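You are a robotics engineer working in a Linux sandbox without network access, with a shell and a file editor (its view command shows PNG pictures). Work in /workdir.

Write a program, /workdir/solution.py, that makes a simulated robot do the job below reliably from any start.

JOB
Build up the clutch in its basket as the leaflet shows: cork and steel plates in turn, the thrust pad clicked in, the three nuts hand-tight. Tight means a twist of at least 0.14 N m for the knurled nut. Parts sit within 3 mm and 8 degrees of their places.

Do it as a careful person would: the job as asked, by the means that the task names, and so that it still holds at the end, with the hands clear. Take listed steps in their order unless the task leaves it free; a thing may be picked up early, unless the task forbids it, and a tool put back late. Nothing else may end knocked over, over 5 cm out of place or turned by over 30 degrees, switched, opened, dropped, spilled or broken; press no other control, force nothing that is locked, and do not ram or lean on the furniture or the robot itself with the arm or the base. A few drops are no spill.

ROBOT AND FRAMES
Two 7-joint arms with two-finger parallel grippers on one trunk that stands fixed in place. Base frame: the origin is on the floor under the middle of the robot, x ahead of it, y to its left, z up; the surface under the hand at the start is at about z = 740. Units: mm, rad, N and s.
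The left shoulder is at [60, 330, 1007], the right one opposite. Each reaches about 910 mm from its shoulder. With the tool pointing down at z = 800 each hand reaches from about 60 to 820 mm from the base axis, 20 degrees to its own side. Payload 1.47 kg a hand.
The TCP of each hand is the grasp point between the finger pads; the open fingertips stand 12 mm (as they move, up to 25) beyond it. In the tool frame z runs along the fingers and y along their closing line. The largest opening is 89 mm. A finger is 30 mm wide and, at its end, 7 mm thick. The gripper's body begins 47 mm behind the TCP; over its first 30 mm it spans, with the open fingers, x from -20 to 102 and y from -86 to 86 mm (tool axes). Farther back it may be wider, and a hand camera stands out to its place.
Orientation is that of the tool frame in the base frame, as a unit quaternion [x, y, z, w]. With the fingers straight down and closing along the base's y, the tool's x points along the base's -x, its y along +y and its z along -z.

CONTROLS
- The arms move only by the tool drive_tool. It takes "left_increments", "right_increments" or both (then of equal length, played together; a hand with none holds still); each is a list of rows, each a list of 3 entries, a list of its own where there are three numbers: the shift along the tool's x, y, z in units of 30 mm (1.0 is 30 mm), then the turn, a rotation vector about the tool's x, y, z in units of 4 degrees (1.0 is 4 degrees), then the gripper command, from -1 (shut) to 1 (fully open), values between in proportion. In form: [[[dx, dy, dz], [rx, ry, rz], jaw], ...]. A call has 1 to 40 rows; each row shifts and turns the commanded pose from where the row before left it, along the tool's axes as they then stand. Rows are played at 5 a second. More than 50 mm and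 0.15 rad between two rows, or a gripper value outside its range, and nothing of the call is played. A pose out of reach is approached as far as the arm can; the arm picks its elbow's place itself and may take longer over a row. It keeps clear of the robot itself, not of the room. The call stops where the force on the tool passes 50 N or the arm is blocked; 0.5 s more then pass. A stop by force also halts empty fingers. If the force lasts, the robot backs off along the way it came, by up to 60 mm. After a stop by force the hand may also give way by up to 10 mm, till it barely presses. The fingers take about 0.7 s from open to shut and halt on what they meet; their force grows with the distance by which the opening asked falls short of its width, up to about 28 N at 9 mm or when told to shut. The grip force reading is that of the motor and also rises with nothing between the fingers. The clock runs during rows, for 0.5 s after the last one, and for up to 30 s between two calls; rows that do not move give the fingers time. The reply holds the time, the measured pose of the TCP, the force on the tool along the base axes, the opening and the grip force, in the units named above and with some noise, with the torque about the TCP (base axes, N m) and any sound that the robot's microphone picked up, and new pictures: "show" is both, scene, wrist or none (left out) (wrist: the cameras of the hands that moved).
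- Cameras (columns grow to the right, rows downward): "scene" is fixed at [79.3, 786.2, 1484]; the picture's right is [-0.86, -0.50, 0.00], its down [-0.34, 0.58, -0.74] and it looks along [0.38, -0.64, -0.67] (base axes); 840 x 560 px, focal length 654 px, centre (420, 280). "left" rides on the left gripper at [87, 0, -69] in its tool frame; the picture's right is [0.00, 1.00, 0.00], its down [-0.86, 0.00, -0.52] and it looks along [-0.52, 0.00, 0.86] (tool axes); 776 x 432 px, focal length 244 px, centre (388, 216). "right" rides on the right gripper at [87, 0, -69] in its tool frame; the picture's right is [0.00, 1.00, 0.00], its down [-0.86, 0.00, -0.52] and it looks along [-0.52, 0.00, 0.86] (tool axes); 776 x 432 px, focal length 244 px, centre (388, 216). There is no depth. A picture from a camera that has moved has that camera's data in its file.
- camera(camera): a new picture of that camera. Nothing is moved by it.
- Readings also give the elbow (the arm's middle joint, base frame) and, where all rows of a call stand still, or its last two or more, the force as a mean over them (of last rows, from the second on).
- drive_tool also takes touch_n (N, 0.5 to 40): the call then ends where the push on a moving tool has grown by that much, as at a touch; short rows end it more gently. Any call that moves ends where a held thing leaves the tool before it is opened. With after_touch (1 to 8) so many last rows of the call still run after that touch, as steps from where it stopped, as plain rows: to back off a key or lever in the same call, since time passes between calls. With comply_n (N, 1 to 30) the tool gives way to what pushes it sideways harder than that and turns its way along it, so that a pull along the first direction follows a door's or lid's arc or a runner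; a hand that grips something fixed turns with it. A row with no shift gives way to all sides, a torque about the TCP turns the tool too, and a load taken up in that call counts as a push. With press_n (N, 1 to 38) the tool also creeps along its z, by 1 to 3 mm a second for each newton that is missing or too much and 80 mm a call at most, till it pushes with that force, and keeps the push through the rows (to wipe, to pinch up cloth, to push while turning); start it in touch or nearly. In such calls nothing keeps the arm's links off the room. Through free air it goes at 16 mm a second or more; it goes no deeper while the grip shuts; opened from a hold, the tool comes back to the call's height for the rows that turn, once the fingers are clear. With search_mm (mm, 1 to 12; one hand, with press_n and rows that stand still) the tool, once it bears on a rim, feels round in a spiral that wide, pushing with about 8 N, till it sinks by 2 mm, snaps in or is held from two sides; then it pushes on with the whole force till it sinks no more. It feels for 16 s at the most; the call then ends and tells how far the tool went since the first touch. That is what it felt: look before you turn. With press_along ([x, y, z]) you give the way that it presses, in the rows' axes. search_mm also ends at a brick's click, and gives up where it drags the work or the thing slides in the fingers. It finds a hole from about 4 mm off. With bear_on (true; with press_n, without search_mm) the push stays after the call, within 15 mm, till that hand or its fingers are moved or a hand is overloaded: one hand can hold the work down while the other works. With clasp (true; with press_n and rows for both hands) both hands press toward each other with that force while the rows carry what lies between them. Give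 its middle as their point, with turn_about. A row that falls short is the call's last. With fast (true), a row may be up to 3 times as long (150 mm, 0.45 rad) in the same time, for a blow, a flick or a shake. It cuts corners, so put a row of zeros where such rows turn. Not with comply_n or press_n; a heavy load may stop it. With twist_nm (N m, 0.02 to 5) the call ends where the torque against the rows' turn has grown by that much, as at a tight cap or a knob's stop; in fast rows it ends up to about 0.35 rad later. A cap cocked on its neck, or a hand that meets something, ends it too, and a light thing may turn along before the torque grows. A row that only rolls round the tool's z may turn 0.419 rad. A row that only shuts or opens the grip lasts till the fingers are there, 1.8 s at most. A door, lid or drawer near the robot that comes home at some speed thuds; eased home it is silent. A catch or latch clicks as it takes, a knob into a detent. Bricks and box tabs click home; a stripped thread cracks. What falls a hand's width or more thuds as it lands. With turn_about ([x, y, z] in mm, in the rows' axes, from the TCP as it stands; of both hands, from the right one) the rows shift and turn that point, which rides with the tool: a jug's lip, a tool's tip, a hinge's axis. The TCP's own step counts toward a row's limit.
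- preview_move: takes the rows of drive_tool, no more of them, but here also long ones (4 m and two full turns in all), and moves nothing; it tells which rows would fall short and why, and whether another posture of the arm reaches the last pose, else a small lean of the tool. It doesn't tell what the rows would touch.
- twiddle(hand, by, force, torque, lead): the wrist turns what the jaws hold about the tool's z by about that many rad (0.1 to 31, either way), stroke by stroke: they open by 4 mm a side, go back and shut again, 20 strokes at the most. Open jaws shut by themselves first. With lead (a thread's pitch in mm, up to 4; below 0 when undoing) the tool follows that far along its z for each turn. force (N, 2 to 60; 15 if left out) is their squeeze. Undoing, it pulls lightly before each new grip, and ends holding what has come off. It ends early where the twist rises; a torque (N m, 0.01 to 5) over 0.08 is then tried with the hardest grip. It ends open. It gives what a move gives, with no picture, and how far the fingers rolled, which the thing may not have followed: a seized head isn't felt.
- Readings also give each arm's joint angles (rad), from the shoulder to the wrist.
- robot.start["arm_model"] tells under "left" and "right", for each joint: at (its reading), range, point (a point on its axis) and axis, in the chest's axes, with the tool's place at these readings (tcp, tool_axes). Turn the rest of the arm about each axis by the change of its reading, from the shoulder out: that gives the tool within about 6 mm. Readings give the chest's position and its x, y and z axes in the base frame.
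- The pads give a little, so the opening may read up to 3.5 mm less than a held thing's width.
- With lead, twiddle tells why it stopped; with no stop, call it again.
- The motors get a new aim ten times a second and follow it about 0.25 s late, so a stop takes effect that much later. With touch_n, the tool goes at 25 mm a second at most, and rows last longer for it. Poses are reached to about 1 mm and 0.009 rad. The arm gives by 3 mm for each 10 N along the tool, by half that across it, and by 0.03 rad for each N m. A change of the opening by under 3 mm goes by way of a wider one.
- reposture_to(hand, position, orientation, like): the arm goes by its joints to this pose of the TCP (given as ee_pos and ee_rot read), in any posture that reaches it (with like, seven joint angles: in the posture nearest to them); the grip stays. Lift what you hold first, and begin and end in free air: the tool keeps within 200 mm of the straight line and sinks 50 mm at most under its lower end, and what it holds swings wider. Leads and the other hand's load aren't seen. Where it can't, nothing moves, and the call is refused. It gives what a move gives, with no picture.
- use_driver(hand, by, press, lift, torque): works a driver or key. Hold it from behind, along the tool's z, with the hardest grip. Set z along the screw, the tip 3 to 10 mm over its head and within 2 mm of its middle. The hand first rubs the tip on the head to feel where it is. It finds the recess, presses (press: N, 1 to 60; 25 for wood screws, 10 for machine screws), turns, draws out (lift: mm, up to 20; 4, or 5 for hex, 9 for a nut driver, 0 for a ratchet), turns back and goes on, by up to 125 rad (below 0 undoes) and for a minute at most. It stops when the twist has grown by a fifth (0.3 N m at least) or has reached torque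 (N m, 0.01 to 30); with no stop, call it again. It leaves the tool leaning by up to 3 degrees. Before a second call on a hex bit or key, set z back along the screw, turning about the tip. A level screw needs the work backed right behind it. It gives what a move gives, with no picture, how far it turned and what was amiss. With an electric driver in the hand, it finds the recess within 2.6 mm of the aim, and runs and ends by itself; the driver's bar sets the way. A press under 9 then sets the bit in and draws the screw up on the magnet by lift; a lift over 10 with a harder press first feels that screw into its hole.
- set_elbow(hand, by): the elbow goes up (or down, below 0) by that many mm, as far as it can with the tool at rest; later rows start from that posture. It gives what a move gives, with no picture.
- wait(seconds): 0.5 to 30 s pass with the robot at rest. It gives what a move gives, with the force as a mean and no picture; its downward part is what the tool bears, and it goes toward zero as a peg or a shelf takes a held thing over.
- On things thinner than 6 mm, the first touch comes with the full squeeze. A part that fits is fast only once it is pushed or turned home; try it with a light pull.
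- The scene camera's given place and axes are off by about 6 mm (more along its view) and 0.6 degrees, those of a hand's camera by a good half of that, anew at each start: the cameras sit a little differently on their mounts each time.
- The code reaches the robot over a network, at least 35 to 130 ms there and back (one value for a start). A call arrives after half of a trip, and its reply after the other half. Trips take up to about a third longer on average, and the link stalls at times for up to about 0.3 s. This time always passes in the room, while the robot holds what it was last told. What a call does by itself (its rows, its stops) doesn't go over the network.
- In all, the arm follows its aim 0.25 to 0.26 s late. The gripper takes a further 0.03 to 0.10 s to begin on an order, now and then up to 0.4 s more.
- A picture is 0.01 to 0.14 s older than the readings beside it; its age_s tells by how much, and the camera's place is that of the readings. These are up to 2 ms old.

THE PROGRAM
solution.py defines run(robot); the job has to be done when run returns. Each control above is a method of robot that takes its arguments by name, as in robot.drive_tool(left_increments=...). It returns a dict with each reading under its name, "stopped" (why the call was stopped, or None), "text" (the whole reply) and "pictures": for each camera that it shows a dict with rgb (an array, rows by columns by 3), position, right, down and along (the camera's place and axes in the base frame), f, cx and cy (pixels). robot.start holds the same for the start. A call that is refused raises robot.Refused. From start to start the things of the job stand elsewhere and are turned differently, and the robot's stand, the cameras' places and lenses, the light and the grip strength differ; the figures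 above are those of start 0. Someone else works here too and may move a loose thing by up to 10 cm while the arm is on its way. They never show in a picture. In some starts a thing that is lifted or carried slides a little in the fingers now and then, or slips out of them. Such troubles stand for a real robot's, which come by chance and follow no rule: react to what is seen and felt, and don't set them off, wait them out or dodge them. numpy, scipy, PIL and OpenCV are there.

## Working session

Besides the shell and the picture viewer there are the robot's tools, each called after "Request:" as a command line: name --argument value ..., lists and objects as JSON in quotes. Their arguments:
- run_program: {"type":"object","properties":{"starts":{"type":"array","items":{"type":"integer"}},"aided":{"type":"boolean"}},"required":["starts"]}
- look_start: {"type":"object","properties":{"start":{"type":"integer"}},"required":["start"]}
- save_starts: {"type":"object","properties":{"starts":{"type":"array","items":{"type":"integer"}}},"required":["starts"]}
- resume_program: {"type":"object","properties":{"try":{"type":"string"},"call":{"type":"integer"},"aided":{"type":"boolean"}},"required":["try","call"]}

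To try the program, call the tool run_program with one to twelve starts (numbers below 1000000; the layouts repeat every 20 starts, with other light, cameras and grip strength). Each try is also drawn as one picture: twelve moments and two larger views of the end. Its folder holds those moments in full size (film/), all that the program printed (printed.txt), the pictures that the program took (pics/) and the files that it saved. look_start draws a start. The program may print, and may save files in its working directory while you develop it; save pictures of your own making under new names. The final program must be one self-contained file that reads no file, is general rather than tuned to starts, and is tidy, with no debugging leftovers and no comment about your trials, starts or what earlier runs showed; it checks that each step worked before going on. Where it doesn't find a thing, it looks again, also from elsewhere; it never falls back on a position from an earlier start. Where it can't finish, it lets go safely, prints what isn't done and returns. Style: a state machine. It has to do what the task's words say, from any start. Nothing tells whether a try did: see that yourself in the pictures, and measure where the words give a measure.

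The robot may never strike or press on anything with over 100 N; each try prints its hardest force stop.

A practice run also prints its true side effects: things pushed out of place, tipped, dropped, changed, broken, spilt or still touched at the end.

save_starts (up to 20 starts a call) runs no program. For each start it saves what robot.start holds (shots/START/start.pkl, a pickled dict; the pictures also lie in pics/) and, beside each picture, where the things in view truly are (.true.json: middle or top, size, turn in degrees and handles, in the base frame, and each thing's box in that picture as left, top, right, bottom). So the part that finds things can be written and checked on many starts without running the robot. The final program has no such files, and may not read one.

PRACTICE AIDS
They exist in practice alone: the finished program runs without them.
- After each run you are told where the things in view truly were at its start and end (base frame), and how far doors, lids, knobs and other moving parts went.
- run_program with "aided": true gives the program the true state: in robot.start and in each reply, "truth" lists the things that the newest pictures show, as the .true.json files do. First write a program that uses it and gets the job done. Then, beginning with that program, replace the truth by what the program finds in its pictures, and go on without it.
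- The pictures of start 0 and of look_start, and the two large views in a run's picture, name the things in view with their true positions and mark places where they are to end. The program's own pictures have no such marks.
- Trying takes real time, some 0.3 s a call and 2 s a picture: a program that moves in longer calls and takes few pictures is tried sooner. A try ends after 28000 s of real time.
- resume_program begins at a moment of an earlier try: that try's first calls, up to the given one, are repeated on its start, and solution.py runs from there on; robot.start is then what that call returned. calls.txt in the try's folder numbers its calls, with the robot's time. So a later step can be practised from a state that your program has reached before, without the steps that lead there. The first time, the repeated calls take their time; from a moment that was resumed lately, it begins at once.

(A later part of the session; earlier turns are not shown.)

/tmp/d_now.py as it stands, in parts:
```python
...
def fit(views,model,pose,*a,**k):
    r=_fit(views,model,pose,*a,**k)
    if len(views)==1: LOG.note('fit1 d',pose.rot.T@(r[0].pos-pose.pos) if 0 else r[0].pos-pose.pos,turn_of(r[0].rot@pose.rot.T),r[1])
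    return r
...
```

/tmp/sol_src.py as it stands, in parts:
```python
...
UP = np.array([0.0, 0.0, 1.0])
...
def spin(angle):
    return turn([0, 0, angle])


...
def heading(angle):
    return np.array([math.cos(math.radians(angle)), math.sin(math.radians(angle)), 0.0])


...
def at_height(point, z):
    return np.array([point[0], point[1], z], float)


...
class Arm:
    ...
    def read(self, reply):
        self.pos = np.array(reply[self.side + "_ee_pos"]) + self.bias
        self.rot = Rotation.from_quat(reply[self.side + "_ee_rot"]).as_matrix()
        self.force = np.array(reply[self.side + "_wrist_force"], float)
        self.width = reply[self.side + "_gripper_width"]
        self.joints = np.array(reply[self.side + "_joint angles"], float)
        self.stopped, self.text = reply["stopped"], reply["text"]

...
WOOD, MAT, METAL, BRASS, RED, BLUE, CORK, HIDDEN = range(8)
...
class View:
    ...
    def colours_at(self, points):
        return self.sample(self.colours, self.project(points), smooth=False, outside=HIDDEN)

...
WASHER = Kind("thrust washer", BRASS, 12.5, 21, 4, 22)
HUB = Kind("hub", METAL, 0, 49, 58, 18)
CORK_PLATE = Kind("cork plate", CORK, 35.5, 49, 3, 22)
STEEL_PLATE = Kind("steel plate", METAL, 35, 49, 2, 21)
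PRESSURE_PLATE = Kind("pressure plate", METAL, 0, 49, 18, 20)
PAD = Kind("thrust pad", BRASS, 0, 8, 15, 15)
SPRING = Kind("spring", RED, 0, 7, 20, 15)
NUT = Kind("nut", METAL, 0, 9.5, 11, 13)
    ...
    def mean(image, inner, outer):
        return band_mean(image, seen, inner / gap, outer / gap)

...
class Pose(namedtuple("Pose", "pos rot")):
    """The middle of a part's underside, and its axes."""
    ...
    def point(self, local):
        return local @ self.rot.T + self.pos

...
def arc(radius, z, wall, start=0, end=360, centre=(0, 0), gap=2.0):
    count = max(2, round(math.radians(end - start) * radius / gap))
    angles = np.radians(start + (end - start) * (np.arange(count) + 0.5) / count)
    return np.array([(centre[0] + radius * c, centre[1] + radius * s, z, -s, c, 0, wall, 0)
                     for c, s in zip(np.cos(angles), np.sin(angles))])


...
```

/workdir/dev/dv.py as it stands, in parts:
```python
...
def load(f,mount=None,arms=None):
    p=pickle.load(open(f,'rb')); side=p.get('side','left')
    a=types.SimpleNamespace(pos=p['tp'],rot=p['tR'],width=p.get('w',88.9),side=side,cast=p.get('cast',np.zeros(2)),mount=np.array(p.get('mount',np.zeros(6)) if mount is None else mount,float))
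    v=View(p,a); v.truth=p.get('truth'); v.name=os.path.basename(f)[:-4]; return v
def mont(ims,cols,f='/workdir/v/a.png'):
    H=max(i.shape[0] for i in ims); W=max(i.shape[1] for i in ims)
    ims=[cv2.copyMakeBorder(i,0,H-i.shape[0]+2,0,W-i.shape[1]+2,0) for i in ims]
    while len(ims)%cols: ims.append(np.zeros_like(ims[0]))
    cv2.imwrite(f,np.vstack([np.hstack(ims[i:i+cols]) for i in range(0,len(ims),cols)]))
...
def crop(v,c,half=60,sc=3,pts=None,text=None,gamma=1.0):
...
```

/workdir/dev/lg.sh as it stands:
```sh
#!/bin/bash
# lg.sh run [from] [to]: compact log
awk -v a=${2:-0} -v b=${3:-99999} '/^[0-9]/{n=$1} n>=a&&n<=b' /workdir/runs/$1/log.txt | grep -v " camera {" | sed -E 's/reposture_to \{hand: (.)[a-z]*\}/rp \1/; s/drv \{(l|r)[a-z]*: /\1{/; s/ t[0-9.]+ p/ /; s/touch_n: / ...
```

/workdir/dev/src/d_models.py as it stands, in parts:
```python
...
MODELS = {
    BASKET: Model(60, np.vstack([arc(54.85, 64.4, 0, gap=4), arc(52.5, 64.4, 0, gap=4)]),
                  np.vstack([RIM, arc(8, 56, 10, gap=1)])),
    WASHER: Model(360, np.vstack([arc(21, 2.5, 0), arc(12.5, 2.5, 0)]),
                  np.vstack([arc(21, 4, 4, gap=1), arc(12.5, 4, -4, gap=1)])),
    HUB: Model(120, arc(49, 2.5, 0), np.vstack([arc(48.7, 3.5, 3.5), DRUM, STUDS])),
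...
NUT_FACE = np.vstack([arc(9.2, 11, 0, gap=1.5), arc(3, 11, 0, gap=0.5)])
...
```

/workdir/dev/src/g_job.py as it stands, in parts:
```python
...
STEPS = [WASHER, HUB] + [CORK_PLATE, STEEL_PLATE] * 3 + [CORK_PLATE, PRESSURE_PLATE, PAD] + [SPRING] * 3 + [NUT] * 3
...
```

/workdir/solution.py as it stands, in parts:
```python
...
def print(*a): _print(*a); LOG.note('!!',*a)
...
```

View /workdir/runs/018_start5/film.png

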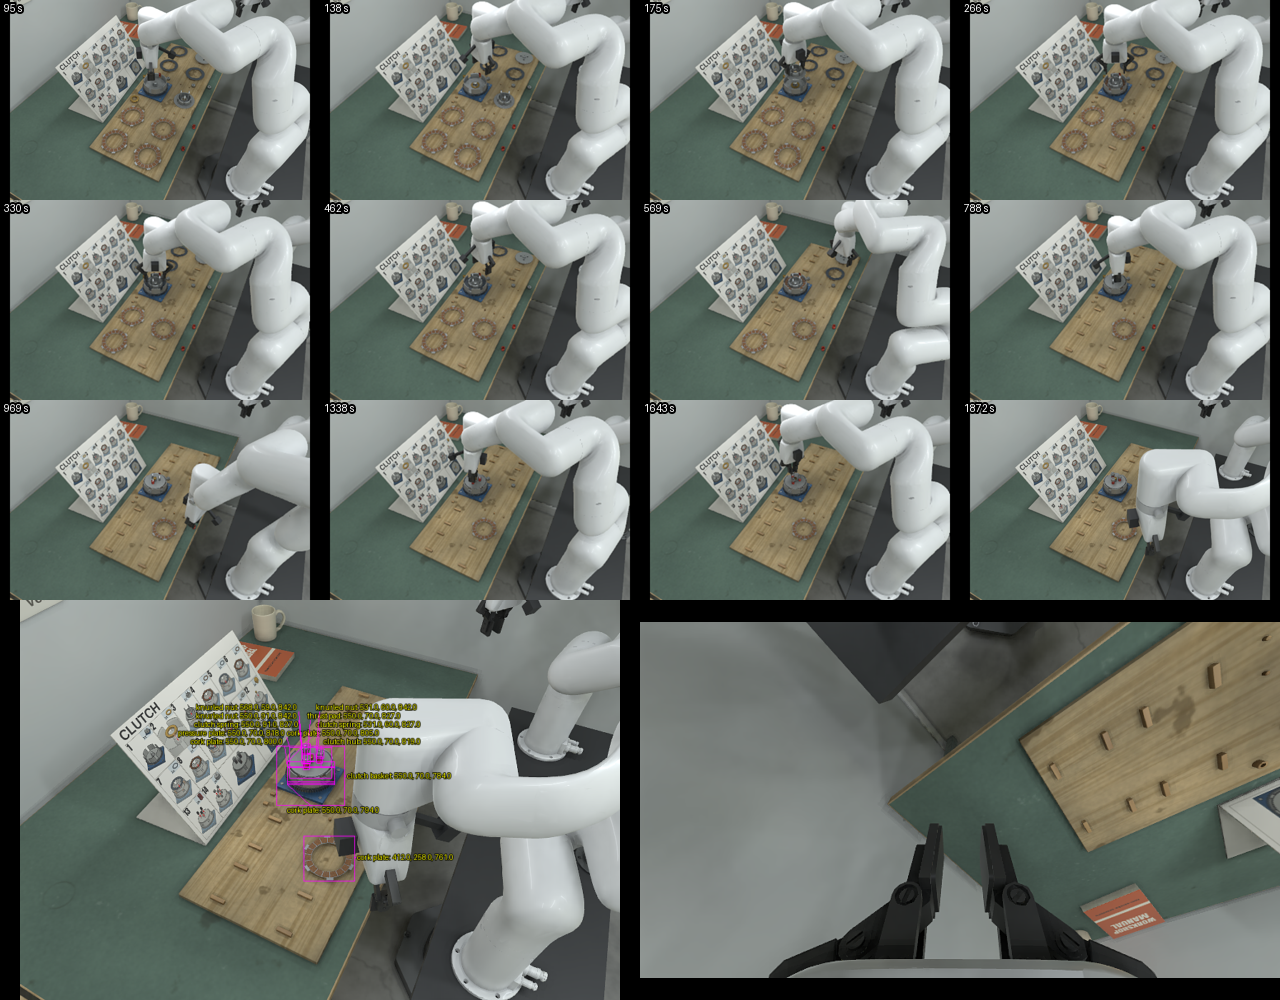

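```bash
cd /workdir/runs/018_start5; ls | grep -v '^st\|^v0\|^v1'; wc -l calls.txt; sed -n '1,3p' calls.txt | cut -c1-300; cd /workdir/dev; for r in 015_start5 016_start5 017_start5; do ls ../runs/$r/log.txt; grep -n "== \(grasp\|carry\|tamp\) step [24]" ../runs/$r/log.txt; done; grep -n "measure_large cork" ../runs/01[567]_start5/log.txt
```

```text
calls.txt
film
film.png
log.txt
pics
printed.txt
solution.py
1029 calls.txt
1 2.3 s reposture_to
2 3.5 s reposture_to
3 3.5 s camera
../runs/015_start5/log.txt
../runs/016_start5/log.txt
../runs/017_start5/log.txt
119:# == grasp step 2 call 167 cost 0.4 ready True
140:# == carry step 2 call 187 
159:# == tamp step 2 call 202 
252:# == grasp step 4 call 276 cost 0.0 ready True
271:# == carry step 4 call 294 
285:# == tamp step 4 call 304 
../runs/017_start5/log.txt:116:# measure_large cork plate [414.6, 399.6, 760.6] yaw 3.0 tilt 0.0 0.8
../runs/017_start5/log.txt:249:# measure_large cork plate [414.5, 259.5, 760.5] yaw 59.9 tilt 0.0 0.78
../runs/017_start5/log.txt:370:# measure_large cork plate [564.5, 259.5, 761.0] yaw 57.0 tilt 0.0 0.8
../runs/017_start5/log.txt:510:# measure_large cork plate [564.6, 399.5, 760.8] yaw 59.0 tilt 0.0 0.79
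```

```bash
cd /workdir/dev; ./lg.sh 017_start5 268 320; sed -n '286,312p' ../runs/018_start5/calls.txt | tr '\n' ';'; echo; sed -n '286,312p' ../runs/017_start5/calls.txt | tr '\n' ';'; ls ../runs/018_start5/film ../runs/017_start5/film
```

```text
# follow True [549.5, 69.6, 752.4] yaw 29.9 tilt 0.0 [549.6, 69.6, 789.2] yaw 29.1 tilt 0.2
# == choose step 4 
# == examine step 4 
269 l{1} [532.4,37.8,888.3] [-118.2,-0.1,0.1] f[0.3,0.4,0.3] w88.9
270 rp l [426.2,225.2,838.0] [-71.4,-0.1,-0.1] f[0.1,-0.2,0.0] w88.9
272 rp l [381.8,264.1,838.0] [168.3,0.1,0.2] f[-0.1,-0.2,0.1] w88.9
274 rp l [438.9,283.8,837.9] [48.7,-0.1,-0.2] f[-0.6,-0.4,0.0] w88.9
# measure_large cork plate [414.5, 259.5, 760.5] yaw 59.9 tilt 0.0 0.78
# == approach step 4 
276 rp l [371.0,259.2,814.0] [-90.3,0.1,-0.1] f[0.8,0.6,-0.8] w88.9
# == grasp step 4 cost 0.0 ready True
277 l{1} [371.0,259.2,814.0] [-90.3,0.1,-0.1] f[-0.3,-1.0,-0.9] w35.9
278 l{5,T3.0} [370.9,259.8,791.7] [-90.3,0.1,-0.1] f[0.2,0.4,-0.2] w35.9
279 l{1} [371.0,259.8,792.0] [-90.3,0.1,-0.1] f[0.7,0.3,0.7] w35.9
280 l{1} [371.0,259.8,790.7] [-90.3,0.1,-0.1] f[-0.8,-0.5,-0.4] w35.9
281 l{1} [372.0,260.1,791.9] [-90.3,0.2,0.0] f[0.5,0.0,-0.7] w35.9
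282 l{1} [371.1,259.7,791.0] [-90.3,0.1,-0.1] f[1.0,0.0,-0.2] w35.9
283 l{1} [371.3,259.7,791.1] [-90.3,0.1,-0.1] f[-0.7,1.1,0.1] w35.9
284 l{2,T3.0} [371.5,259.8,782.6] [-90.3,0.1,-0.1] f[0.3,0.3,-0.1] w35.9
285 l{1} [371.6,259.7,782.9] [-90.3,0.1,-0.1] f[-0.1,-0.8,2.0] w35.9
286 l{1} [371.6,259.7,782.9] [-90.3,0.1,-0.1] f[0.0,-0.7,0.5] w35.9
287 l{1} [370.8,260.7,784.1] [-90.3,0.2,0.0] f[0.9,0.0,-0.4] w35.9
288 l{1} [371.4,259.6,782.8] [-90.3,0.1,-0.1] f[-0.1,0.4,0.1] w35.9
289 l{1} [371.4,259.6,782.9] [-90.3,0.1,-0.1] f[-0.5,0.3,0.5] w35.9
290 l{1} [370.9,260.8,783.0] [-90.3,0.1,-0.1] f[-0.7,-0.6,-0.1] w35.9
291 l{1} [371.5,259.8,784.2] [-90.3,0.2,0.0] f[0.0,0.8,-0.1] w35.9
292 l{2} [371.7,259.7,783.6] [-90.3,0.1,-0.1] f[0.7,-0.3,-0.7] w23.0
293 l{2} [371.6,259.4,791.3] [-90.3,0.1,-0.1] f[0.9,-0.6,-0.2] w23.0
294 l{3} [371.4,259.6,823.4] [-90.3,0.1,-0.1] f[-0.8,0.1,0.6] w23.0
# == carry step 4 
295 l{2} [371.2,260.1,860.4] [-90.3,0.1,-0.1] f[-0.2,-0.4,-0.1] w23.0
296 rp l [588.0,90.9,887.7] [119.7,0.1,-0.1] f[0.8,0.0,0.3] w22.3
# == sight_in step 4 
# fit1 d [0.6,-0.35,1.45] [-1.16,-0.48,-0.6] 0.55
# == lower step 4 
298 l{1} [587.2,91.8,887.9] [120.2,-1.2,-0.2] f[0.0,0.5,-0.3] w22.3
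299 l{1} [587.0,92.7,887.8] [120.3,-1.2,-0.2] f[0.2,-0.2,0.0] w22.3
300 l{10,T3.0} [586.8,92.3,841.8] [120.3,-1.3,-0.2] f[-0.5,0.0,-0.6] w22.3
301 l{1} [586.8,92.3,841.6] [120.3,-1.2,-0.2] f[0.3,-0.3,-0.7] w22.3
302 l{3} [586.8,92.4,841.6] [120.3,-1.2,-0.2] f[0.1,-0.2,0.0] w29.3
303 l{2} [586.9,92.1,847.8] [120.3,-1.2,-0.2] f[0.6,0.4,0.1] w29.3
304 l{3} [586.9,92.4,888.6] [120.3,-1.2,-0.2] f[-0.2,-0.3,-1.0] w29.3
# == tamp step 4 
305 l{2} [548.6,70.5,888.6] [120.3,-1.3,-0.3] f[0.4,0.3,-0.7] w71.6
306 l{1} [550.3,70.3,888.6] [120.3,-1.2,-0.2] f[0.5,0.0,0.5] w71.6
307 l{5} [551.3,69.8,842.7] [120.3,-1.2,-0.1] f[0.4,0.5,-0.6] w71.6
308 l{5,T5} [551.0,70.2,818.9] [120.3,-1.3,-0.3] f[-0.6,0.8,2.1] w71.6
309 l{5} [551.5,70.4,889.8] [120.3,-1.0,-0.2] f[-0.6,-0.2,-0.1] w71.6
# == inspect step 4 
310 l{1} [551.3,70.4,889.6] [120.3,-1.2,-0.2] f[-0.4,1.1,0.2] w88.2
311 rp l [566.9,101.5,888.2] [62.0,-0.2,0.0] f[0.4,0.2,-0.5] w88.2
313 rp l [533.0,37.5,888.7] [-117.9,-0.2,0.0] f[-0.2,0.1,0.2] w88.2
# follow True [549.4, 69.6, 752.4] yaw 29.9 tilt 0.0 [549.6, 69.5, 789.4] yaw 29.1 tilt 0.2
# == choose step 5 
# == examine step 5 
315 l{1} [532.9,37.5,888.6] [-118.0,-0.2,0.0] f[0.3,0.2,-0.5] w88.2
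316 rp l [559.3,-152.7,836.7] [-101.6,0.3,0.1] f[0.4,-0.2,-0.6] w88.2
318 rp l [540.1,-96.1,836.6] [138.6,0.1,0.0] f[-0.5,-0.6,0.1] w88.2
320 rp l [598.5,-108.8,836.9] [18.3,0.1,0.0] f[-0.2,-0.1,-0.6] w88.7
286 364.4 s drive_tool;287 365.2 s drive_tool;288 365.9 s drive_tool;289 366.7 s drive_tool;290 367.5 s drive_tool;291 368.2 s drive_tool;292 369.4 s drive_tool;293 370.3 s drive_tool;294 371.5 s drive_tool;295 372.3 s drive_tool;296 375.8 s reposture_to;297 375.8 s camera;298 376.6 s drive_tool;299 377.4 s drive_tool;300 379.9 s drive_tool;301 380.7 s drive_tool;302 382.2 s drive_tool;303 383.2 s drive_tool;304 384.5 s drive_tool;305 385.4 s drive_tool;306 386.2 s drive_tool;307 387.8 s drive_tool;308 389.3 s drive_tool;309 391.0 s drive_tool;310 392.0 s drive_tool;311 393.9 s reposture_to;312 394.0 s camera;
286 364.4 s drive_tool;287 365.2 s drive_tool;288 365.9 s drive_tool;289 366.7 s drive_tool;290 367.5 s drive_tool;291 368.2 s drive_tool;292 369.4 s drive_tool;293 370.3 s drive_tool;294 371.5 s drive_tool;295 372.5 s drive_tool;296 375.9 s reposture_to;297 376.0 s camera;298 376.8 s drive_tool;299 377.5 s drive_tool;300 380.1 s drive_tool;301 380.8 s drive_tool;302 382.2 s drive_tool;303 383.2 s drive_tool;304 384.3 s drive_tool;305 385.3 s drive_tool;306 386.0 s drive_tool;307 387.6 s drive_tool;308 389.1 s drive_tool;309 390.8 s drive_tool;310 391.8 s drive_tool;311 393.8 s reposture_to;312 393.8 s camera;../runs/017_start5/film:
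00_87s.png
01_110s.png
02_131s.png
03_165s.png
04_213s.png
05_266s.png
06_313s.png
07_389s.png
08_462s.png
09_573s.png
10_670s.png
11_785s.png

../runs/018_start5/film:
00_95s.png
01_138s.png
02_175s.png
03_266s.png
04_330s.png
05_462s.png
06_569s.png
07_788s.png
08_969s.png
09_1338s.png
10_1643s.png
11_1872s.png
```

```bash
cd /workdir/runs; stat -c '%y %n' 018_start5/solution.py 018_start5/log.txt 018_start5/film.png 018_start5/v0613.pkl 018_start5/st0610_inspect.pk 2>/dev/null; cd ../dev; ./lg.sh 018_start5 640 662;  ./lg.sh 018_start5 715 745; ./lg.sh 018_start5 900 924; du -sh /workdir/runs; df -h /workdir | tail -1
```

```text
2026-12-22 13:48:32.750621207 +0000 018_start5/solution.py
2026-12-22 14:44:45.396898574 +0000 018_start5/log.txt
1970-01-01 00:00:00.000000000 +0000 018_start5/film.png
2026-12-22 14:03:30.245786757 +0000 018_start5/v0613.pkl
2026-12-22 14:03:27.538821993 +0000 018_start5/st0610_inspect.pk
640 l{2} [642.8,7.6,792.7] [-75.2,0.2,0.0] f[0.5,0.3,-0.5] w15.9
641 l{3} [642.6,7.5,824.7] [-75.2,0.2,0.0] f[-0.8,0.2,-1.2] w15.9
# == carry step 10 
642 l{3} [642.7,7.9,888.3] [-75.2,0.3,0.0] f[0.0,-1.2,-0.8] w15.9
643 rp l [541.6,64.5,896.9] [-145.4,-0.1,-0.1] f[0.3,-0.6,-0.5] w15.9
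# == sight_in step 10 
# == lower step 10 
645 l{1} [542.0,64.3,897.3] [-145.4,-0.1,0.0] f[0.2,0.4,-0.3] w15.9
646 l{1} [542.0,64.3,897.2] [-145.4,-0.1,0.0] f[0.5,0.2,1.7] w15.9
647 l{1} [543.2,64.8,895.6] [-145.4,-0.1,0.0] f[-0.5,0.1,1.0] w15.9
648 l{1} [541.8,64.4,897.1] [-145.4,-0.1,0.0] f[-0.2,-0.5,0.0] w15.9
649 l{1} [542.4,64.9,897.0] [-145.4,-0.1,0.0] f[-0.5,0.3,-0.6] w15.9
650 l{7,T3.0} [542.6,65.4,863.8] [-145.4,0.4,0.0] f[-0.7,0.1,-0.1] w15.9
651 l{1} [542.6,65.4,864.2] [-145.4,0.4,0.0] f[-0.1,-0.2,-0.3] w15.9
652 l{1} [542.6,65.4,864.2] [-145.4,0.4,0.0] f[-0.6,0.7,0.2] w15.9
653 l{1} [541.8,64.9,864.0] [-145.4,0.4,0.0] f[0.4,-0.9,0.0] w15.9
654 l{1} [542.3,64.2,863.9] [-145.4,0.4,0.0] f[-0.8,0.3,-1.2] w15.9
655 l{1} [541.9,65.0,864.1] [-145.4,0.4,0.0] f[-0.4,0.0,-0.5] w15.9
656 l{1} [542.1,64.4,863.7] [-145.4,0.4,0.0] f[0.4,1.0,-0.8] w15.9
657 l{1} [543.1,65.1,863.7] [-145.4,0.4,0.0] f[-0.1,-0.2,0.0] w15.9
# == click_in step 10 
658 l{2,press_n: 25,,search_mm: 3} [543.1,64.8,852.1] [-145.3,0.7,0.3] f[-0.1,-0.1,1.7] w15.7 | the left tool went since the first touch: [-0.2, 0.2, -1.0] | heard: snap | stopped in row 2 (left hand): it sank and bears again, or is held from two sides; the co
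659 l{3} [542.9,64.8,851.2] [-145.3,0.6,0.3] f[-2.3,1.2,1.0] w22.4
660 l{2} [542.8,63.9,857.5] [-145.4,0.6,0.3] f[-1.2,-0.5,-1.7] w22.8
661 l{3} [543.6,64.1,889.0] [-145.3,0.7,0.5] f[-0.5,0.1,-1.3] w22.8
# == inspect step 10 
662 l{1} [543.6,64.0,888.9] [-145.3,0.7,0.5] f[-0.2,-0.1,0.1] w88.5
715 l{1} [563.8,264.6,787.0] [89.9,-0.2,0.0] f[-0.5,-0.8,0.0] w27.1
716 l{1} [564.6,263.7,787.3] [89.9,-0.2,0.0] f[0.3,0.0,-1.0] w27.1
717 l{1} [564.5,263.7,787.1] [89.9,-0.2,0.0] f[-0.9,1.2,0.2] w27.1
718 l{1} [563.9,264.8,788.0] [90.0,-0.2,0.0] f[0.5,-0.2,0.1] w27.1
719 l{1} [564.0,264.7,788.0] [89.9,-0.2,0.0] f[-0.9,-0.9,-0.7] w27.1
720 l{1} [564.5,263.3,787.0] [89.9,-0.2,0.0] f[0.9,-0.1,-0.4] w27.1
721 l{2} [564.5,263.3,787.0] [89.9,-0.2,0.0] f[0.5,0.3,0.6] w13.7
722 l{2} [564.2,263.5,795.0] [89.9,-0.2,0.0] f[0.0,0.1,-0.5] w13.7
723 l{3} [563.8,263.7,827.3] [89.9,-0.2,0.0] f[-1.1,0.1,-0.2] w13.7
# == carry step 11 
724 l{2} [563.4,264.5,859.5] [90.0,-0.2,0.0] f[0.2,0.3,-0.7] w13.7
725 rp l [550.3,95.2,900.4] [90.0,-0.1,0.1] f[-0.9,0.0,-0.4] w13.7
# == sight_in step 11 
# == lower step 11 
727 l{1} [549.8,94.8,900.0] [89.9,-0.2,0.0] f[-0.4,0.4,0.2] w13.7
728 l{1} [550.1,94.6,899.1] [89.9,-0.2,0.0] f[0.4,-0.5,0.1] w13.7
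729 l{1} [550.9,95.5,900.2] [89.9,-0.2,0.0] f[0.3,0.3,0.4] w13.7
730 l{1} [549.7,95.7,899.6] [89.9,-0.2,0.0] f[0.5,0.4,-0.9] w13.7
731 l{1} [549.8,95.7,899.5] [89.9,-0.2,0.0] f[0.1,0.1,-1.1] w13.7
732 l{1} [549.8,95.7,899.5] [89.9,-0.2,0.0] f[1.1,0.0,-1.4] w13.7
733 l{1} [550.5,94.9,899.6] [89.9,-0.2,0.0] f[-0.8,-0.4,0.5] w13.7
734 l{3,T3.0} [550.6,95.7,884.9] [89.9,-0.2,0.0] f[0.5,0.8,-0.5] w13.7
735 l{1} [550.6,95.8,885.1] [89.9,-0.2,0.0] f[0.4,1.3,0.2] w13.7
736 l{1} [550.6,95.7,885.1] [89.9,-0.2,0.0] f[0.4,-1.2,0.3] w13.7
737 l{1} [549.5,95.2,886.2] [89.9,-0.2,0.0] f[-0.9,-0.3,0.4] w13.7
738 l{1} [549.5,95.3,885.0] [89.9,-0.2,0.0] f[0.3,-0.2,1.1] w13.7
739 l{1} [550.5,95.7,885.0] [89.9,-0.2,0.0] f[-0.4,-0.5,-0.1] w13.7
# == seat step 11 
740 l{7,T4} [550.7,95.4,853.2] [89.9,-0.2,0.0] f[0.2,0.0,-1.8] w13.7
741 l{3} [550.7,95.4,853.1] [89.9,-0.2,0.0] f[0.1,0.1,-0.4] w20.6
742 l{2} [550.8,95.4,859.4] [89.9,-0.2,0.0] f[-0.9,-0.9,0.0] w20.6
743 l{2} [550.0,95.4,888.7] [89.9,-0.2,0.0] f[0.0,0.2,0.8] w20.6
# == inspect step 11 
744 l{1} [550.1,95.2,889.0] [89.9,-0.2,0.0] f[-0.5,-0.3,0.5] w88.7
745 rp l [566.9,102.1,888.3] [62.1,0.0,0.0] f[0.0,-0.3,-0.7] w88.7
900 l{1} [549.9,90.1,894.8] [150.0,0.1,-0.1] f[-0.6,0.7,-0.7] w18.1
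901 l{1} [550.3,91.8,896.1] [150.0,0.1,-0.1] f[0.5,0.0,-0.3] w18.1
902 l{1} [549.7,90.1,894.9] [150.0,0.1,-0.1] f[0.8,0.3,0.2] w18.1
903 l{1} [549.7,90.3,895.0] [150.0,0.1,-0.1] f[-0.2,-0.3,0.0] w18.1
904 l{1} [549.7,90.2,895.0] [150.0,0.1,-0.1] f[0.2,0.4,-0.2] w18.1
905 l{3,T3.0} [550.7,90.4,881.2] [150.0,0.1,-0.1] f[-0.7,0.9,1.2] w18.1
906 l{1} [550.6,90.5,880.8] [150.0,0.1,-0.3] f[-1.0,-0.2,-0.7] w18.1
907 l{1} [549.8,90.0,881.0] [150.0,0.1,-0.1] f[-0.6,0.0,0.0] w18.1
908 l{1} [549.8,90.0,881.0] [150.0,0.1,-0.1] f[0.0,-0.5,-0.5] w18.1
909 l{1} [550.4,90.9,880.8] [150.0,0.1,-0.1] f[0.3,0.0,-1.0] w18.1
910 l{1} [550.5,90.9,881.0] [150.0,0.1,-0.1] f[0.0,0.2,-0.2] w18.1
911 l{1} [550.5,90.9,880.9] [150.0,0.1,-0.1] f[0.0,-0.1,0.4] w18.1
912 l{1} [549.9,89.7,880.6] [150.0,0.1,-0.1] f[0.6,0.3,0.2] w18.1
# == screw_on step 14 
913 l{1,T3} [549.7,90.7,875.9] [150.0,0.1,-0.3] f[-0.1,0.0,-0.4] w18.1
914 twiddle {hand: left,by: 25,force: 15,torque: 0.2,lead: 1} [550.1,90.0,872.1] [-9.9,0.0,-0.3] f[-1.0,-0.2,-0.2] w28.5 | fingers rolled: 18.5 | strokes: 7
915 twiddle {hand: left,by: 25,force: 15,torque: 0.2,lead: 1} [549.5,90.5,869.6] [-40.1,0.0,0.9] f[0.5,0.7,-0.6] w28.5 | fingers rolled: 19.373 | strokes: 7
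916 twiddle {hand: left,by: 25,force: 15,torque: 0.2,lead: 1} [550.2,90.4,869.6] [99.4,-0.9,-0.9] f[0.2,0.0,-0.4] w28.5 | fingers rolled: 3.7 | strokes: 4 | stopped: the twist at the wrist rose to the torque asked for
917 twiddle {hand: left,by: 25,force: 15,torque: 0.2,lead: 1} [550.1,90.4,869.7] [129.3,-0.3,-1.2] f[0.3,0.3,-0.4] w29.0 | fingers rolled: 0.471 | strokes: 2 | stopped: the twist at the wrist rose to the torque asked for
918 twiddle {hand: left,by: 25,force: 15,torque: 0.2,lead: 1} [549.5,90.2,869.0] [-167.8,1.2,-0.8] f[-0.3,-0.4,-0.4] w28.2 | fingers rolled: 0.733 | strokes: 3 | stopped: the twist at the wrist rose to the torque asked for
919 twiddle {hand: left,by: 25,force: 15,torque: 0.2,lead: 1} [549.6,90.9,869.1] [-177.8,1.0,-0.8] f[0.3,0.3,0.0] w28.5 | fingers rolled: 0.157 | strokes: 2 | stopped: the twist at the wrist rose to the torque asked for
920 l{3} [549.7,90.9,869.2] [-177.8,1.0,-0.8] f[0.0,0.4,-0.1] w25.9
921 l{2} [549.9,90.4,875.8] [-177.8,1.0,-0.8] f[0.2,-0.3,0.8] w25.9
922 l{1} [549.6,90.0,888.9] [-177.8,1.0,-0.8] f[0.3,0.0,-0.1] w25.9
# == inspect step 14 
923 l{1} [549.3,90.4,889.2] [-177.8,1.0,-0.8] f[-0.2,0.4,1.0] w88.8
924 rp l [532.0,37.6,888.4] [-118.2,0.1,0.1] f[-1.1,0.4,-0.6] w88.8
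1.1G	/workdir/runs
/dev/vda        252G  2.6G   79G   4% /
```

```bash
cd /workdir/runs; for d in 012* 013* 014* 015* 016* 017*; do echo $d $(stat -c '%y' $d/solution.py | cut -c12-19) $(ls -tr $d/v*.pkl 2>/dev/null | head -1 | xargs stat -c '%y' | cut -c12-19) $(stat -c '%y' $d/log.txt | cut -c12-19) $(tail -1 $d/calls.txt); done; python3 - <<'E'
import os,glob,re
d='018_start5'
T={int(l.split()[0]):float(l.split()[1]) for l in open(d+'/calls.txt')}
fs=sorted(glob.glob(d+'/st*.pk'),key=os.path.getmtime)
t0=None
for a,b in zip(fs,fs[1:]):
    n,m=[int(os.path.basename(x)[2:6]) for x in (a,b)]
    dt=os.path.getmtime(b)-os.path.getmtime(a)
    if dt>8: print(os.path.basename(a),m-n,'calls %.0f s robot, %.0f s real'%(T[m]-T[n],dt))
E
```

```text
012_start27 08:38:50 08:39:02 08:43:05 156 240.4 s reposture_to
012_start35 08:38:49 08:39:01 08:43:22 164 259.8 s reposture_to
013_start1 09:15:35 09:15:39 09:18:04 121 148.0 s reposture_to
013_start15 09:15:35 09:15:39 09:17:56 116 139.7 s reposture_to
013_start7 09:15:35 09:15:39 09:17:59 121 138.7 s reposture_to
013_start8 09:15:35 09:15:40 09:18:02 114 146.8 s reposture_to
014_start1 13:11:44 13:11:48 13:15:01 125 161.5 s reposture_to
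014_start15 13:11:44 13:11:48 13:14:53 118 148.7 s reposture_to
014_start7 13:11:45 13:11:49 13:14:56 125 154.6 s reposture_to
014_start8 13:11:44 13:11:48 13:14:57 120 160.9 s reposture_to
015_start5 13:19:23 13:19:30 13:22:24 77 96.8 s camera
016_start5 13:26:20 13:28:09 13:28:48 95 119.6 s drive_tool
017_start5 13:30:30 13:30:46 13:45:46 615 784.5 s camera
st0615_examine.pk 12 calls 16 s robot, 13 s real
st0628_grasp.pk 13 calls 12 s robot, 11 s real
st0644_lower.pk 13 calls 11 s robot, 12 s real
st0657_click_in.pk 4 calls 6 s robot, 17 s real
st0666_examine.pk 7 calls 9 s robot, 10 s real
st0674_grasp.pk 15 calls 14 s robot, 15 s real
st0689_set_down.pk 6 calls 10 s robot, 14 s real
st0695_examine.pk 7 calls 9 s robot, 12 s real
st0703_grasp.pk 20 calls 18 s robot, 17 s real
st0726_lower.pk 13 calls 10 s robot, 15 s real
st0743_inspect.pk 5 calls 7 s robot, 9 s real
st0748_examine.pk 7 calls 9 s robot, 11 s real
st0756_grasp.pk 14 calls 13 s robot, 16 s real
st0772_lower.pk 10 calls 8 s robot, 12 s real
st0782_seat.pk 4 calls 5 s robot, 9 s real
st0786_inspect.pk 5 calls 7 s robot, 10 s real
st0791_examine.pk 11 calls 12 s robot, 16 s real
st0805_grasp.pk 18 calls 16 s robot, 19 s real
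st0823_carry.pk 2 calls 6 s robot, 9 s real
st0830_seat.pk 4 calls 5 s robot, 9 s real
st0834_inspect.pk 5 calls 8 s robot, 10 s real
st0839_examine.pk 7 calls 10 s robot, 13 s real
st0847_grasp.pk 20 calls 18 s robot, 20 s real
st0867_set_down.pk 6 calls 10 s robot, 18 s real
st0873_examine.pk 7 calls 8 s robot, 10 s real
st0881_grasp.pk 13 calls 12 s robot, 13 s real
st0897_lower.pk 15 calls 12 s robot, 17 s real
st0912_screw_on.pk 10 calls 212 s robot, 542 s real
st0922_inspect.pk 5 calls 8 s robot, 10 s real
st0927_examine.pk 7 calls 8 s robot, 11 s real
st0935_grasp.pk 13 calls 12 s robot, 14 s real
st0951_lower.pk 9 calls 7 s robot, 11 s real
st0960_screw_on.pk 10 calls 205 s robot, 572 s real
st0970_inspect.pk 5 calls 8 s robot, 10 s real
st0975_examine.pk 9 calls 10 s robot, 14 s real
st0985_grasp.pk 14 calls 13 s robot, 17 s real
st1002_lower.pk 11 calls 9 s robot, 15 s real
st1013_screw_on.pk 10 calls 213 s robot, 786 s real
st1023_inspect.pk 5 calls 7 s robot, 12 s real
```

```bash
cd /workdir/dev; W=600 ./lg.sh 017_start5 95 110 | tail -14;  W=600 ./lg.sh 017_start5 140 157; W=700 ./lg.sh 017_start5 607 607; grep -n "tamp" -A7 ../runs/017_start5/log.txt | grep "touch_n: 5" | cut -c1-130
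```

```text
# fit1 d [-0.59,0.19,0.04] [-0.64,-0.4,0.59] 0.96
# == lower step 0 
100 l{1} [550.2,69.4,887.2] [154.6,-0.6,-0.6] f[0.6,-0.1,-0.6] w41.8
101 l{1} [550.3,69.4,887.3] [154.6,-0.6,-0.6] f[1.0,-0.1,-0.2] w41.8
102 l{13,T3.0} [550.5,69.8,824.7] [154.6,-0.6,-0.6] f[0.3,0.4,-0.9] w41.8
103 l{1} [550.4,69.8,824.8] [154.6,-0.6,-0.6] f[-1.0,-0.3,-0.5] w41.8
# == seat step 0 
104 l{4,T4} [550.5,70.1,810.5] [154.6,-0.6,-0.6] f[-0.3,-0.1,0.8] w41.8 | stopped in row 4 (left hand): TOUCH
105 l{3} [550.5,70.1,810.5] [154.6,-0.6,-0.6] f[0.5,0.0,0.3] w49.6
106 l{2} [550.5,70.2,816.0] [154.6,-0.6,-0.6] f[0.6,-0.5,-0.4] w49.6
107 l{5} [550.7,69.9,888.7] [154.6,-0.6,-0.6] f[-0.1,0.1,-0.2] w49.6
# == inspect step 0 
108 l{1} [550.7,69.8,888.9] [154.6,-0.6,-0.6] f[0.4,0.4,0.2] w88.8
109 rp l [532.6,37.4,888.3] [-118.0,0.0,0.0] f[-0.5,-0.6,-0.3] w88.8
140 l{3} [396.9,69.5,821.2] [169.9,-0.1,0.0] f[-0.1,-0.5,-0.9] w67.9
# == carry step 1 
141 l{2} [396.9,70.0,859.8] [169.9,-0.2,0.0] f[-0.3,0.0,-1.5] w67.9
142 rp l [550.5,68.5,894.6] [149.8,-0.2,0.1] f[-1.4,-0.9,-1.4] w67.9
# == sight_in step 1 
# fit1 d [0.21,-0.11,0.07] [0.45,-0.13,0.1] 0.63
# == lower step 1 
144 l{1} [550.2,70.1,894.9] [149.9,-0.2,0.8] f[0.4,-0.2,-1.6] w67.9
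145 l{10,T3.0} [549.3,69.1,850.1] [149.9,-0.2,0.8] f[-0.1,0.0,-2.0] w67.9
146 l{1} [549.4,69.2,850.5] [149.9,-0.2,0.8] f[-0.4,0.4,-1.7] w67.9
147 l{1} [550.1,70.0,848.7] [149.9,-0.2,0.8] f[0.6,0.2,-2.3] w67.9
148 l{2,T3.0} [550.2,69.9,839.9] [149.9,-0.2,0.8] f[-0.7,-0.4,-0.3] w67.9
149 l{1} [550.3,69.8,840.2] [149.9,-0.2,0.8] f[0.1,0.1,-1.5] w67.9
# == seat step 1 
150 l{5,T4} [550.4,69.9,832.5] [149.9,-0.2,0.8] f[0.6,-0.3,-2.3] w67.9 | stopped in row 3 (left hand): TOUCH
151 l{2,press_n: 10,,search_mm: 3} [550.6,70.2,818.4] [148.6,0.0,0.4] f[-5.3,-8.2,7.3] w67.9 | the left tool went since the first touch: [0.0, 0.4, -1.0]
152 l{3} [550.2,70.2,817.9] [148.6,0.1,0.2] f[-1.9,-0.2,-0.6] w73.6
153 l{2} [551.3,72.9,819.2] [148.7,-0.2,0.3] f[-2.8,-6.2,-1.7] w74.6
154 l{5} [553.1,79.4,883.0] [149.0,-0.4,0.0] f[-0.7,0.0,-0.5] w74.3
# == inspect step 1 
155 l{1} [553.6,79.1,883.8] [149.0,-0.2,0.1] f[-0.1,0.3,0.4] w88.4
156 rp l [566.7,101.2,888.5] [62.0,-0.1,-0.1] f[0.2,-0.9,-0.8] w88.4
607 l{2,press_n: 10,,search_mm: 3} [542.6,64.2,843.2] [-144.0,0.5,0.4] f[0.1,0.8,0.7] w15.5 | the left tool went since the first touch: [-0.4, 0.4, -20.1] | stopped in row 2 (left hand): it sank and bears again, or is held from two sides; the commanded pose is now the measured one
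231-262 drv {left: 6,touch_n: 5} t331.9 p[550.4,70.1,815.4] ypr[119.3,-0.2,0.0] f[-1.5,0.4,3.6] w72.1
289-308 drv {left: 5,touch_n: 5} t389.1 p[551.0,70.2,818.9] ypr[120.3,-1.3,-0.3] f[-0.6,0.8,2.1] w71.6
352-359 drv {left: 5,touch_n: 5} t452.8 p[550.8,71.1,820.0] ypr[119.1,-0.1,-0.2] f[-2.1,1.3,2.2] w72.1
404-399 drv {left: 4,touch_n: 5} t506.9 p[550.6,69.1,822.8] ypr[120.5,-0.1,-0.2] f[-0.9,-0.7,0.4] w71.9
492-470 drv {left: 4,touch_n: 5} t608.8 p[549.2,70.2,824.5] ypr[119.3,-0.5,-0.4] f[0.3,-0.2,0.9] w72.3
```

```bash
cd /workdir/dev; cat > c1.py <<'E'
from dv import *
import re
B=Pose(np.array([549.5,69.55,752.4]),spin(29.9)); 
SE=[34.5,37.3,40,43,44.6,47.6,49.2,52.2,53.8,56.8,67.5]+[64.8]*3+[84.1]*3
sets=[]
for r in ('017_start5','018_start5'):
    L=open(f'../runs/{r}/log.txt').read().split('\n')
    for i,l in enumerate(L):
        m=re.match(r'# == inspect step (\d+)',l)
        if m:
            ns=[int(x.split()[0]) for x in L[i:i+9] if ' camera ' in x][:2]
            sets.append((int(m[1]),[load(f'../runs/{r}/v{n:04d}.pkl') for n in ns]))
H=Pose(B.pos+UP*37.3,spin(29.3))
def col(V,pts,c):
    C=np.array([v.colours_at(pts) for v in V]); return (C==c).any(0).mean()
ims=[]
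prev=None
for s,V in sets:
    k=STEPS[s]; out=[]
    for W in (V,prev):
        if W is None: continue
        place=B.pos+UP*SE[s]
        if k in (SPRING,NUT): place=at_height(H.point(heading(60+120*STEPS[:s].count(k))*21),place[2])
        pose=Pose(place,spin(29.5))
        t=''
        if k in MODELS:
            p,sh=fit(W,MODELS[k].edges,pose,(3,2,1.5)); t='sh %.2f d %s'%(sh,(p.pos-place).round(1))
        if k is NUT:
            p,sh=fit(W,NUT_FACE,pose,(3,2,1.5)); t='sh %.2f d %s'%(sh,(p.pos-place).round(1))
        rr={WASHER:17,HUB:40,CORK_PLATE:42,STEEL_PLATE:42,PRESSURE_PLATE:42,PAD:5,SPRING:6,NUT:6}[k]
        pts=pose.point(arc(rr,min(k.height,8 if k in (HUB,PRESSURE_PLATE) else 99)-2*(k is SPRING),0,gap=1)[:,:3])
        out.append(t+' own %.2f cork %.2f'%(col(W,pts,k.colour),col(W,pts,CORK)))
    print(s,k.name,' || '.join(out)); prev=V
    if s in (0,1,2,3,8,9,10,12,14,16) and len(ims)<11: ims.append(crop(V[0],B.pos+UP*65,110,1.4,text=str(s)))
mont(ims,4)
E
python3 c1.py
```

```text
0 thrust washer sh 0.90 d [ 0.4 -0.6 -1.6] own 1.00 cork 0.00
1 hub sh 0.69 d [-0.1 -0.  -0.3] own 1.00 cork 0.00 || sh 0.17 d [ 0.   0.3 -1.4] own 1.00 cork 0.00
2 cork plate sh 0.69 d [0.3 0.5 1.4] own 0.75 cork 0.75 || sh 0.52 d [-0.   0.  -3.2] own 0.00 cork 0.00
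3 steel plate sh 0.66 d [ 0.2 -0.1  0. ] own 1.00 cork 0.00 || sh 0.60 d [ 0.3  0.5 -0.8] own 0.39 cork 0.75
4 cork plate sh 0.73 d [ 0.6 -0.   1.3] own 0.77 cork 0.77 || sh 0.58 d [ 0.1 -0.1 -3.1] own 0.00 cork 0.00
5 steel plate sh 0.72 d [ 0.6 -0.3  0.3] own 1.00 cork 0.00 || sh 0.67 d [ 0.6 -0.1 -0.8] own 0.28 cork 0.77
6 cork plate sh 0.81 d [0.4 0.3 1.6] own 0.79 cork 0.79 || sh 0.63 d [ 0.5 -0.3 -2.9] own 0.00 cork 0.00
7 steel plate sh 0.69 d [ 0.4 -0.  -0.2] own 1.00 cork 0.00 || sh 0.65 d [ 0.4  0.3 -0.2] own 0.27 cork 0.79
8 cork plate sh 0.74 d [ 0.3 -0.1  1.2] own 0.80 cork 0.80 || sh 0.60 d [ 0.3  0.3 -3.3] own 0.00 cork 0.00
9 pressure plate sh 0.88 d [0.2 0.2 0.3] own 1.00 cork 0.00 || sh 0.47 d [ 0.3 -0.1 -0.4] own 0.29 cork 0.96
9 pressure plate sh 0.89 d [ 1.2 -0.1 -0.3] own 1.00 cork 0.00 || sh 0.88 d [0.2 0.2 0.3] own 1.00 cork 0.00
10 thrust pad  own 1.00 cork 0.00 ||  own 0.00 cork 0.00
11 spring  own 0.92 cork 0.24 ||  own 0.00 cork 0.00
12 spring  own 0.92 cork 0.24 ||  own 0.00 cork 0.00
13 spring  own 1.00 cork 0.08 ||  own 0.00 cork 0.00
14 nut sh 0.60 d [-0.  0.  0.] own 1.00 cork 0.00 || sh 0.43 d [-0.1 -0.2 -0.5] own 1.00 cork 0.16
15 nut sh 0.58 d [ 0.5 -0.1  0.5] own 1.00 cork 0.00 || sh 0.42 d [ 0.7 -0.1 -0.2] own 1.00 cork 0.08
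16 nut sh 0.64 d [-0.2 -0.2 -0. ] own 1.00 cork 0.00 || sh 0.27 d [-0.4  0.1  0.2] own 1.00 cork 0.11
```

View /workdir/v/a.png

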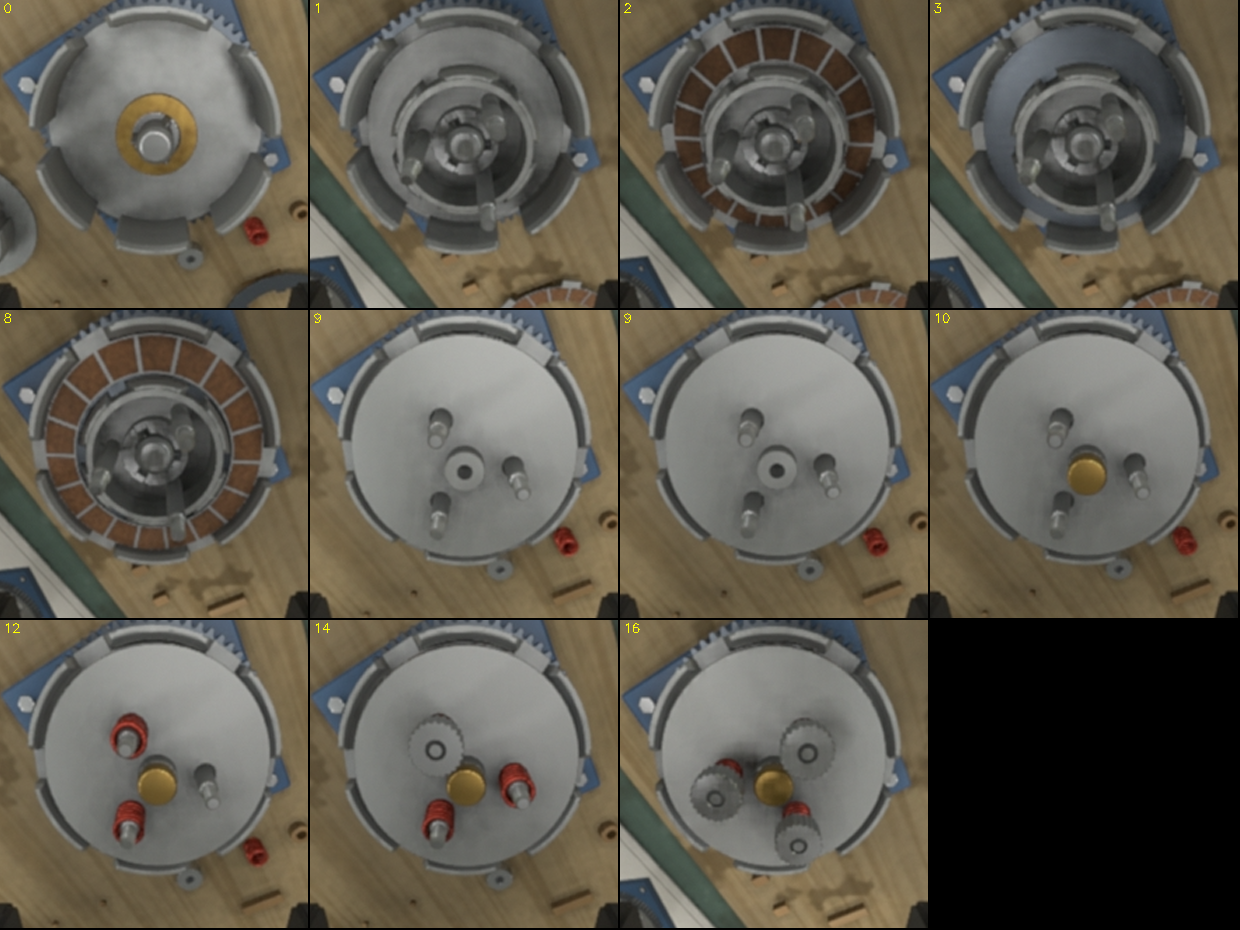

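```bash
cd /workdir/dev; grep -h "measure_large" ../runs/01[567]_start5/log.txt | cut -c17-; python3 - <<'E'
import json,glob
f=sorted(glob.glob('/workdir/shots/5/pics/*left*.true.json')+glob.glob('/workdir/shots/5/*left*.true.json'))
print(f)
T=json.load(open(f[0]))
T=T if isinstance(T,list) else T.get('things',T)
seen=set()
for t in T:
    if t['name'] in seen: continue
    seen.add(t['name']); print({k:v for k,v in t.items() if k not in ('box',)})
E
```

```text
basket [549.8, 70.7, 751.2] yaw 27.6 tilt 2.8 0.46
basket [549.6, 69.6, 752.4] yaw 30.0 tilt 0.0 0.72
thrust washer [607.7, 169.6, 760.6] yaw -26.9 tilt 2.1 0.77
thrust washer [607.5, 169.7, 759.9] yaw -15.5 tilt 0.0 0.83
hub [397.5, 69.5, 751.7] yaw 50.0 tilt 0.0 0.76
cork plate [414.6, 399.6, 760.6] yaw 3.0 tilt 0.0 0.8
steel plate [414.5, -120.4, 759.8] yaw 41.9 tilt 0.0 0.96
cork plate [414.5, 259.5, 760.5] yaw 59.9 tilt 0.0 0.78
steel plate [564.6, -120.6, 759.8] yaw 13.0 tilt 0.0 0.96
cork plate [564.5, 259.5, 761.0] yaw 57.0 tilt 0.0 0.8
steel plate [564.9, -259.5, 759.1] yaw 20.1 tilt 0.0 0.92
steel plate [414.3, -121.6, 759.9] yaw 0.8 tilt 0.0 0.94
cork plate [564.6, 399.5, 760.8] yaw 59.0 tilt 0.0 0.79
pressure plate [414.9, -259.6, 759.4] yaw 45.0 tilt 0.0 0.91
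pressure plate [414.5, -121.5, 759.9] yaw 89.5 tilt 0.0 0.87
['/workdir/shots/5/pics/000_left.true.json']
{'name': 'clutch basket', 'centre': [550.0, 70.0, 784.0], 'size': [124.0, 124.0, 64.0], 'yaw': -90.0, 'tilt': 0, 'foot_top_z': [752.0, 816.0]}
{'name': 'thrust washer', 'centre': [608.0, 170.0, 762.0], 'size': [42.0, 42.0, 4.0], 'yaw': -90.0, 'tilt': 0, 'foot_top_z': [760.0, 764.0]}
{'name': 'clutch hub', 'centre': [398.0, 70.0, 781.0], 'size': [98.0, 98.0, 58.0], 'yaw': -70.0, 'tilt': 0, 'foot_top_z': [752.0, 810.0]}
{'name': 'cork plate', 'centre': [415.0, 260.0, 761.0], 'size': [111.0, 103.0, 3.0], 'yaw': -60.0, 'tilt': 0, 'foot_top_z': [760.0, 763.0]}
{'name': 'steel plate', 'centre': [415.0, -120.0, 761.0], 'size': [98.0, 98.0, 2.0], 'yaw': -78.0, 'tilt': 0, 'foot_top_z': [760.0, 762.0]}
{'name': 'pressure plate', 'centre': [415.0, -260.0, 769.0], 'size': [98.0, 98.0, 18.0], 'yaw': -75.0, 'tilt': 0, 'foot_top_z': [760.0, 778.0]}
{'name': 'clutch spring', 'centre': [305.0, 187.0, 750.0], 'size': [14.0, 14.0, 20.0], 'yaw': 117.0, 'tilt': 0, 'foot_top_z': [740.0, 760.0]}
{'name': 'thrust pad', 'centre': [641.0, 17.0, 759.0], 'size': [16.0, 16.0, 15.0], 'yaw': -83.0, 'tilt': 0, 'foot_top_z': [752.0, 767.0]}
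{'name': 'knurled nut', 'centre': [393.0, -37.0, 757.0], 'size': [19.0, 19.0, 11.0], 'yaw': 72.0, 'tilt': 0, 'foot_top_z': [752.0, 763.0]}
```

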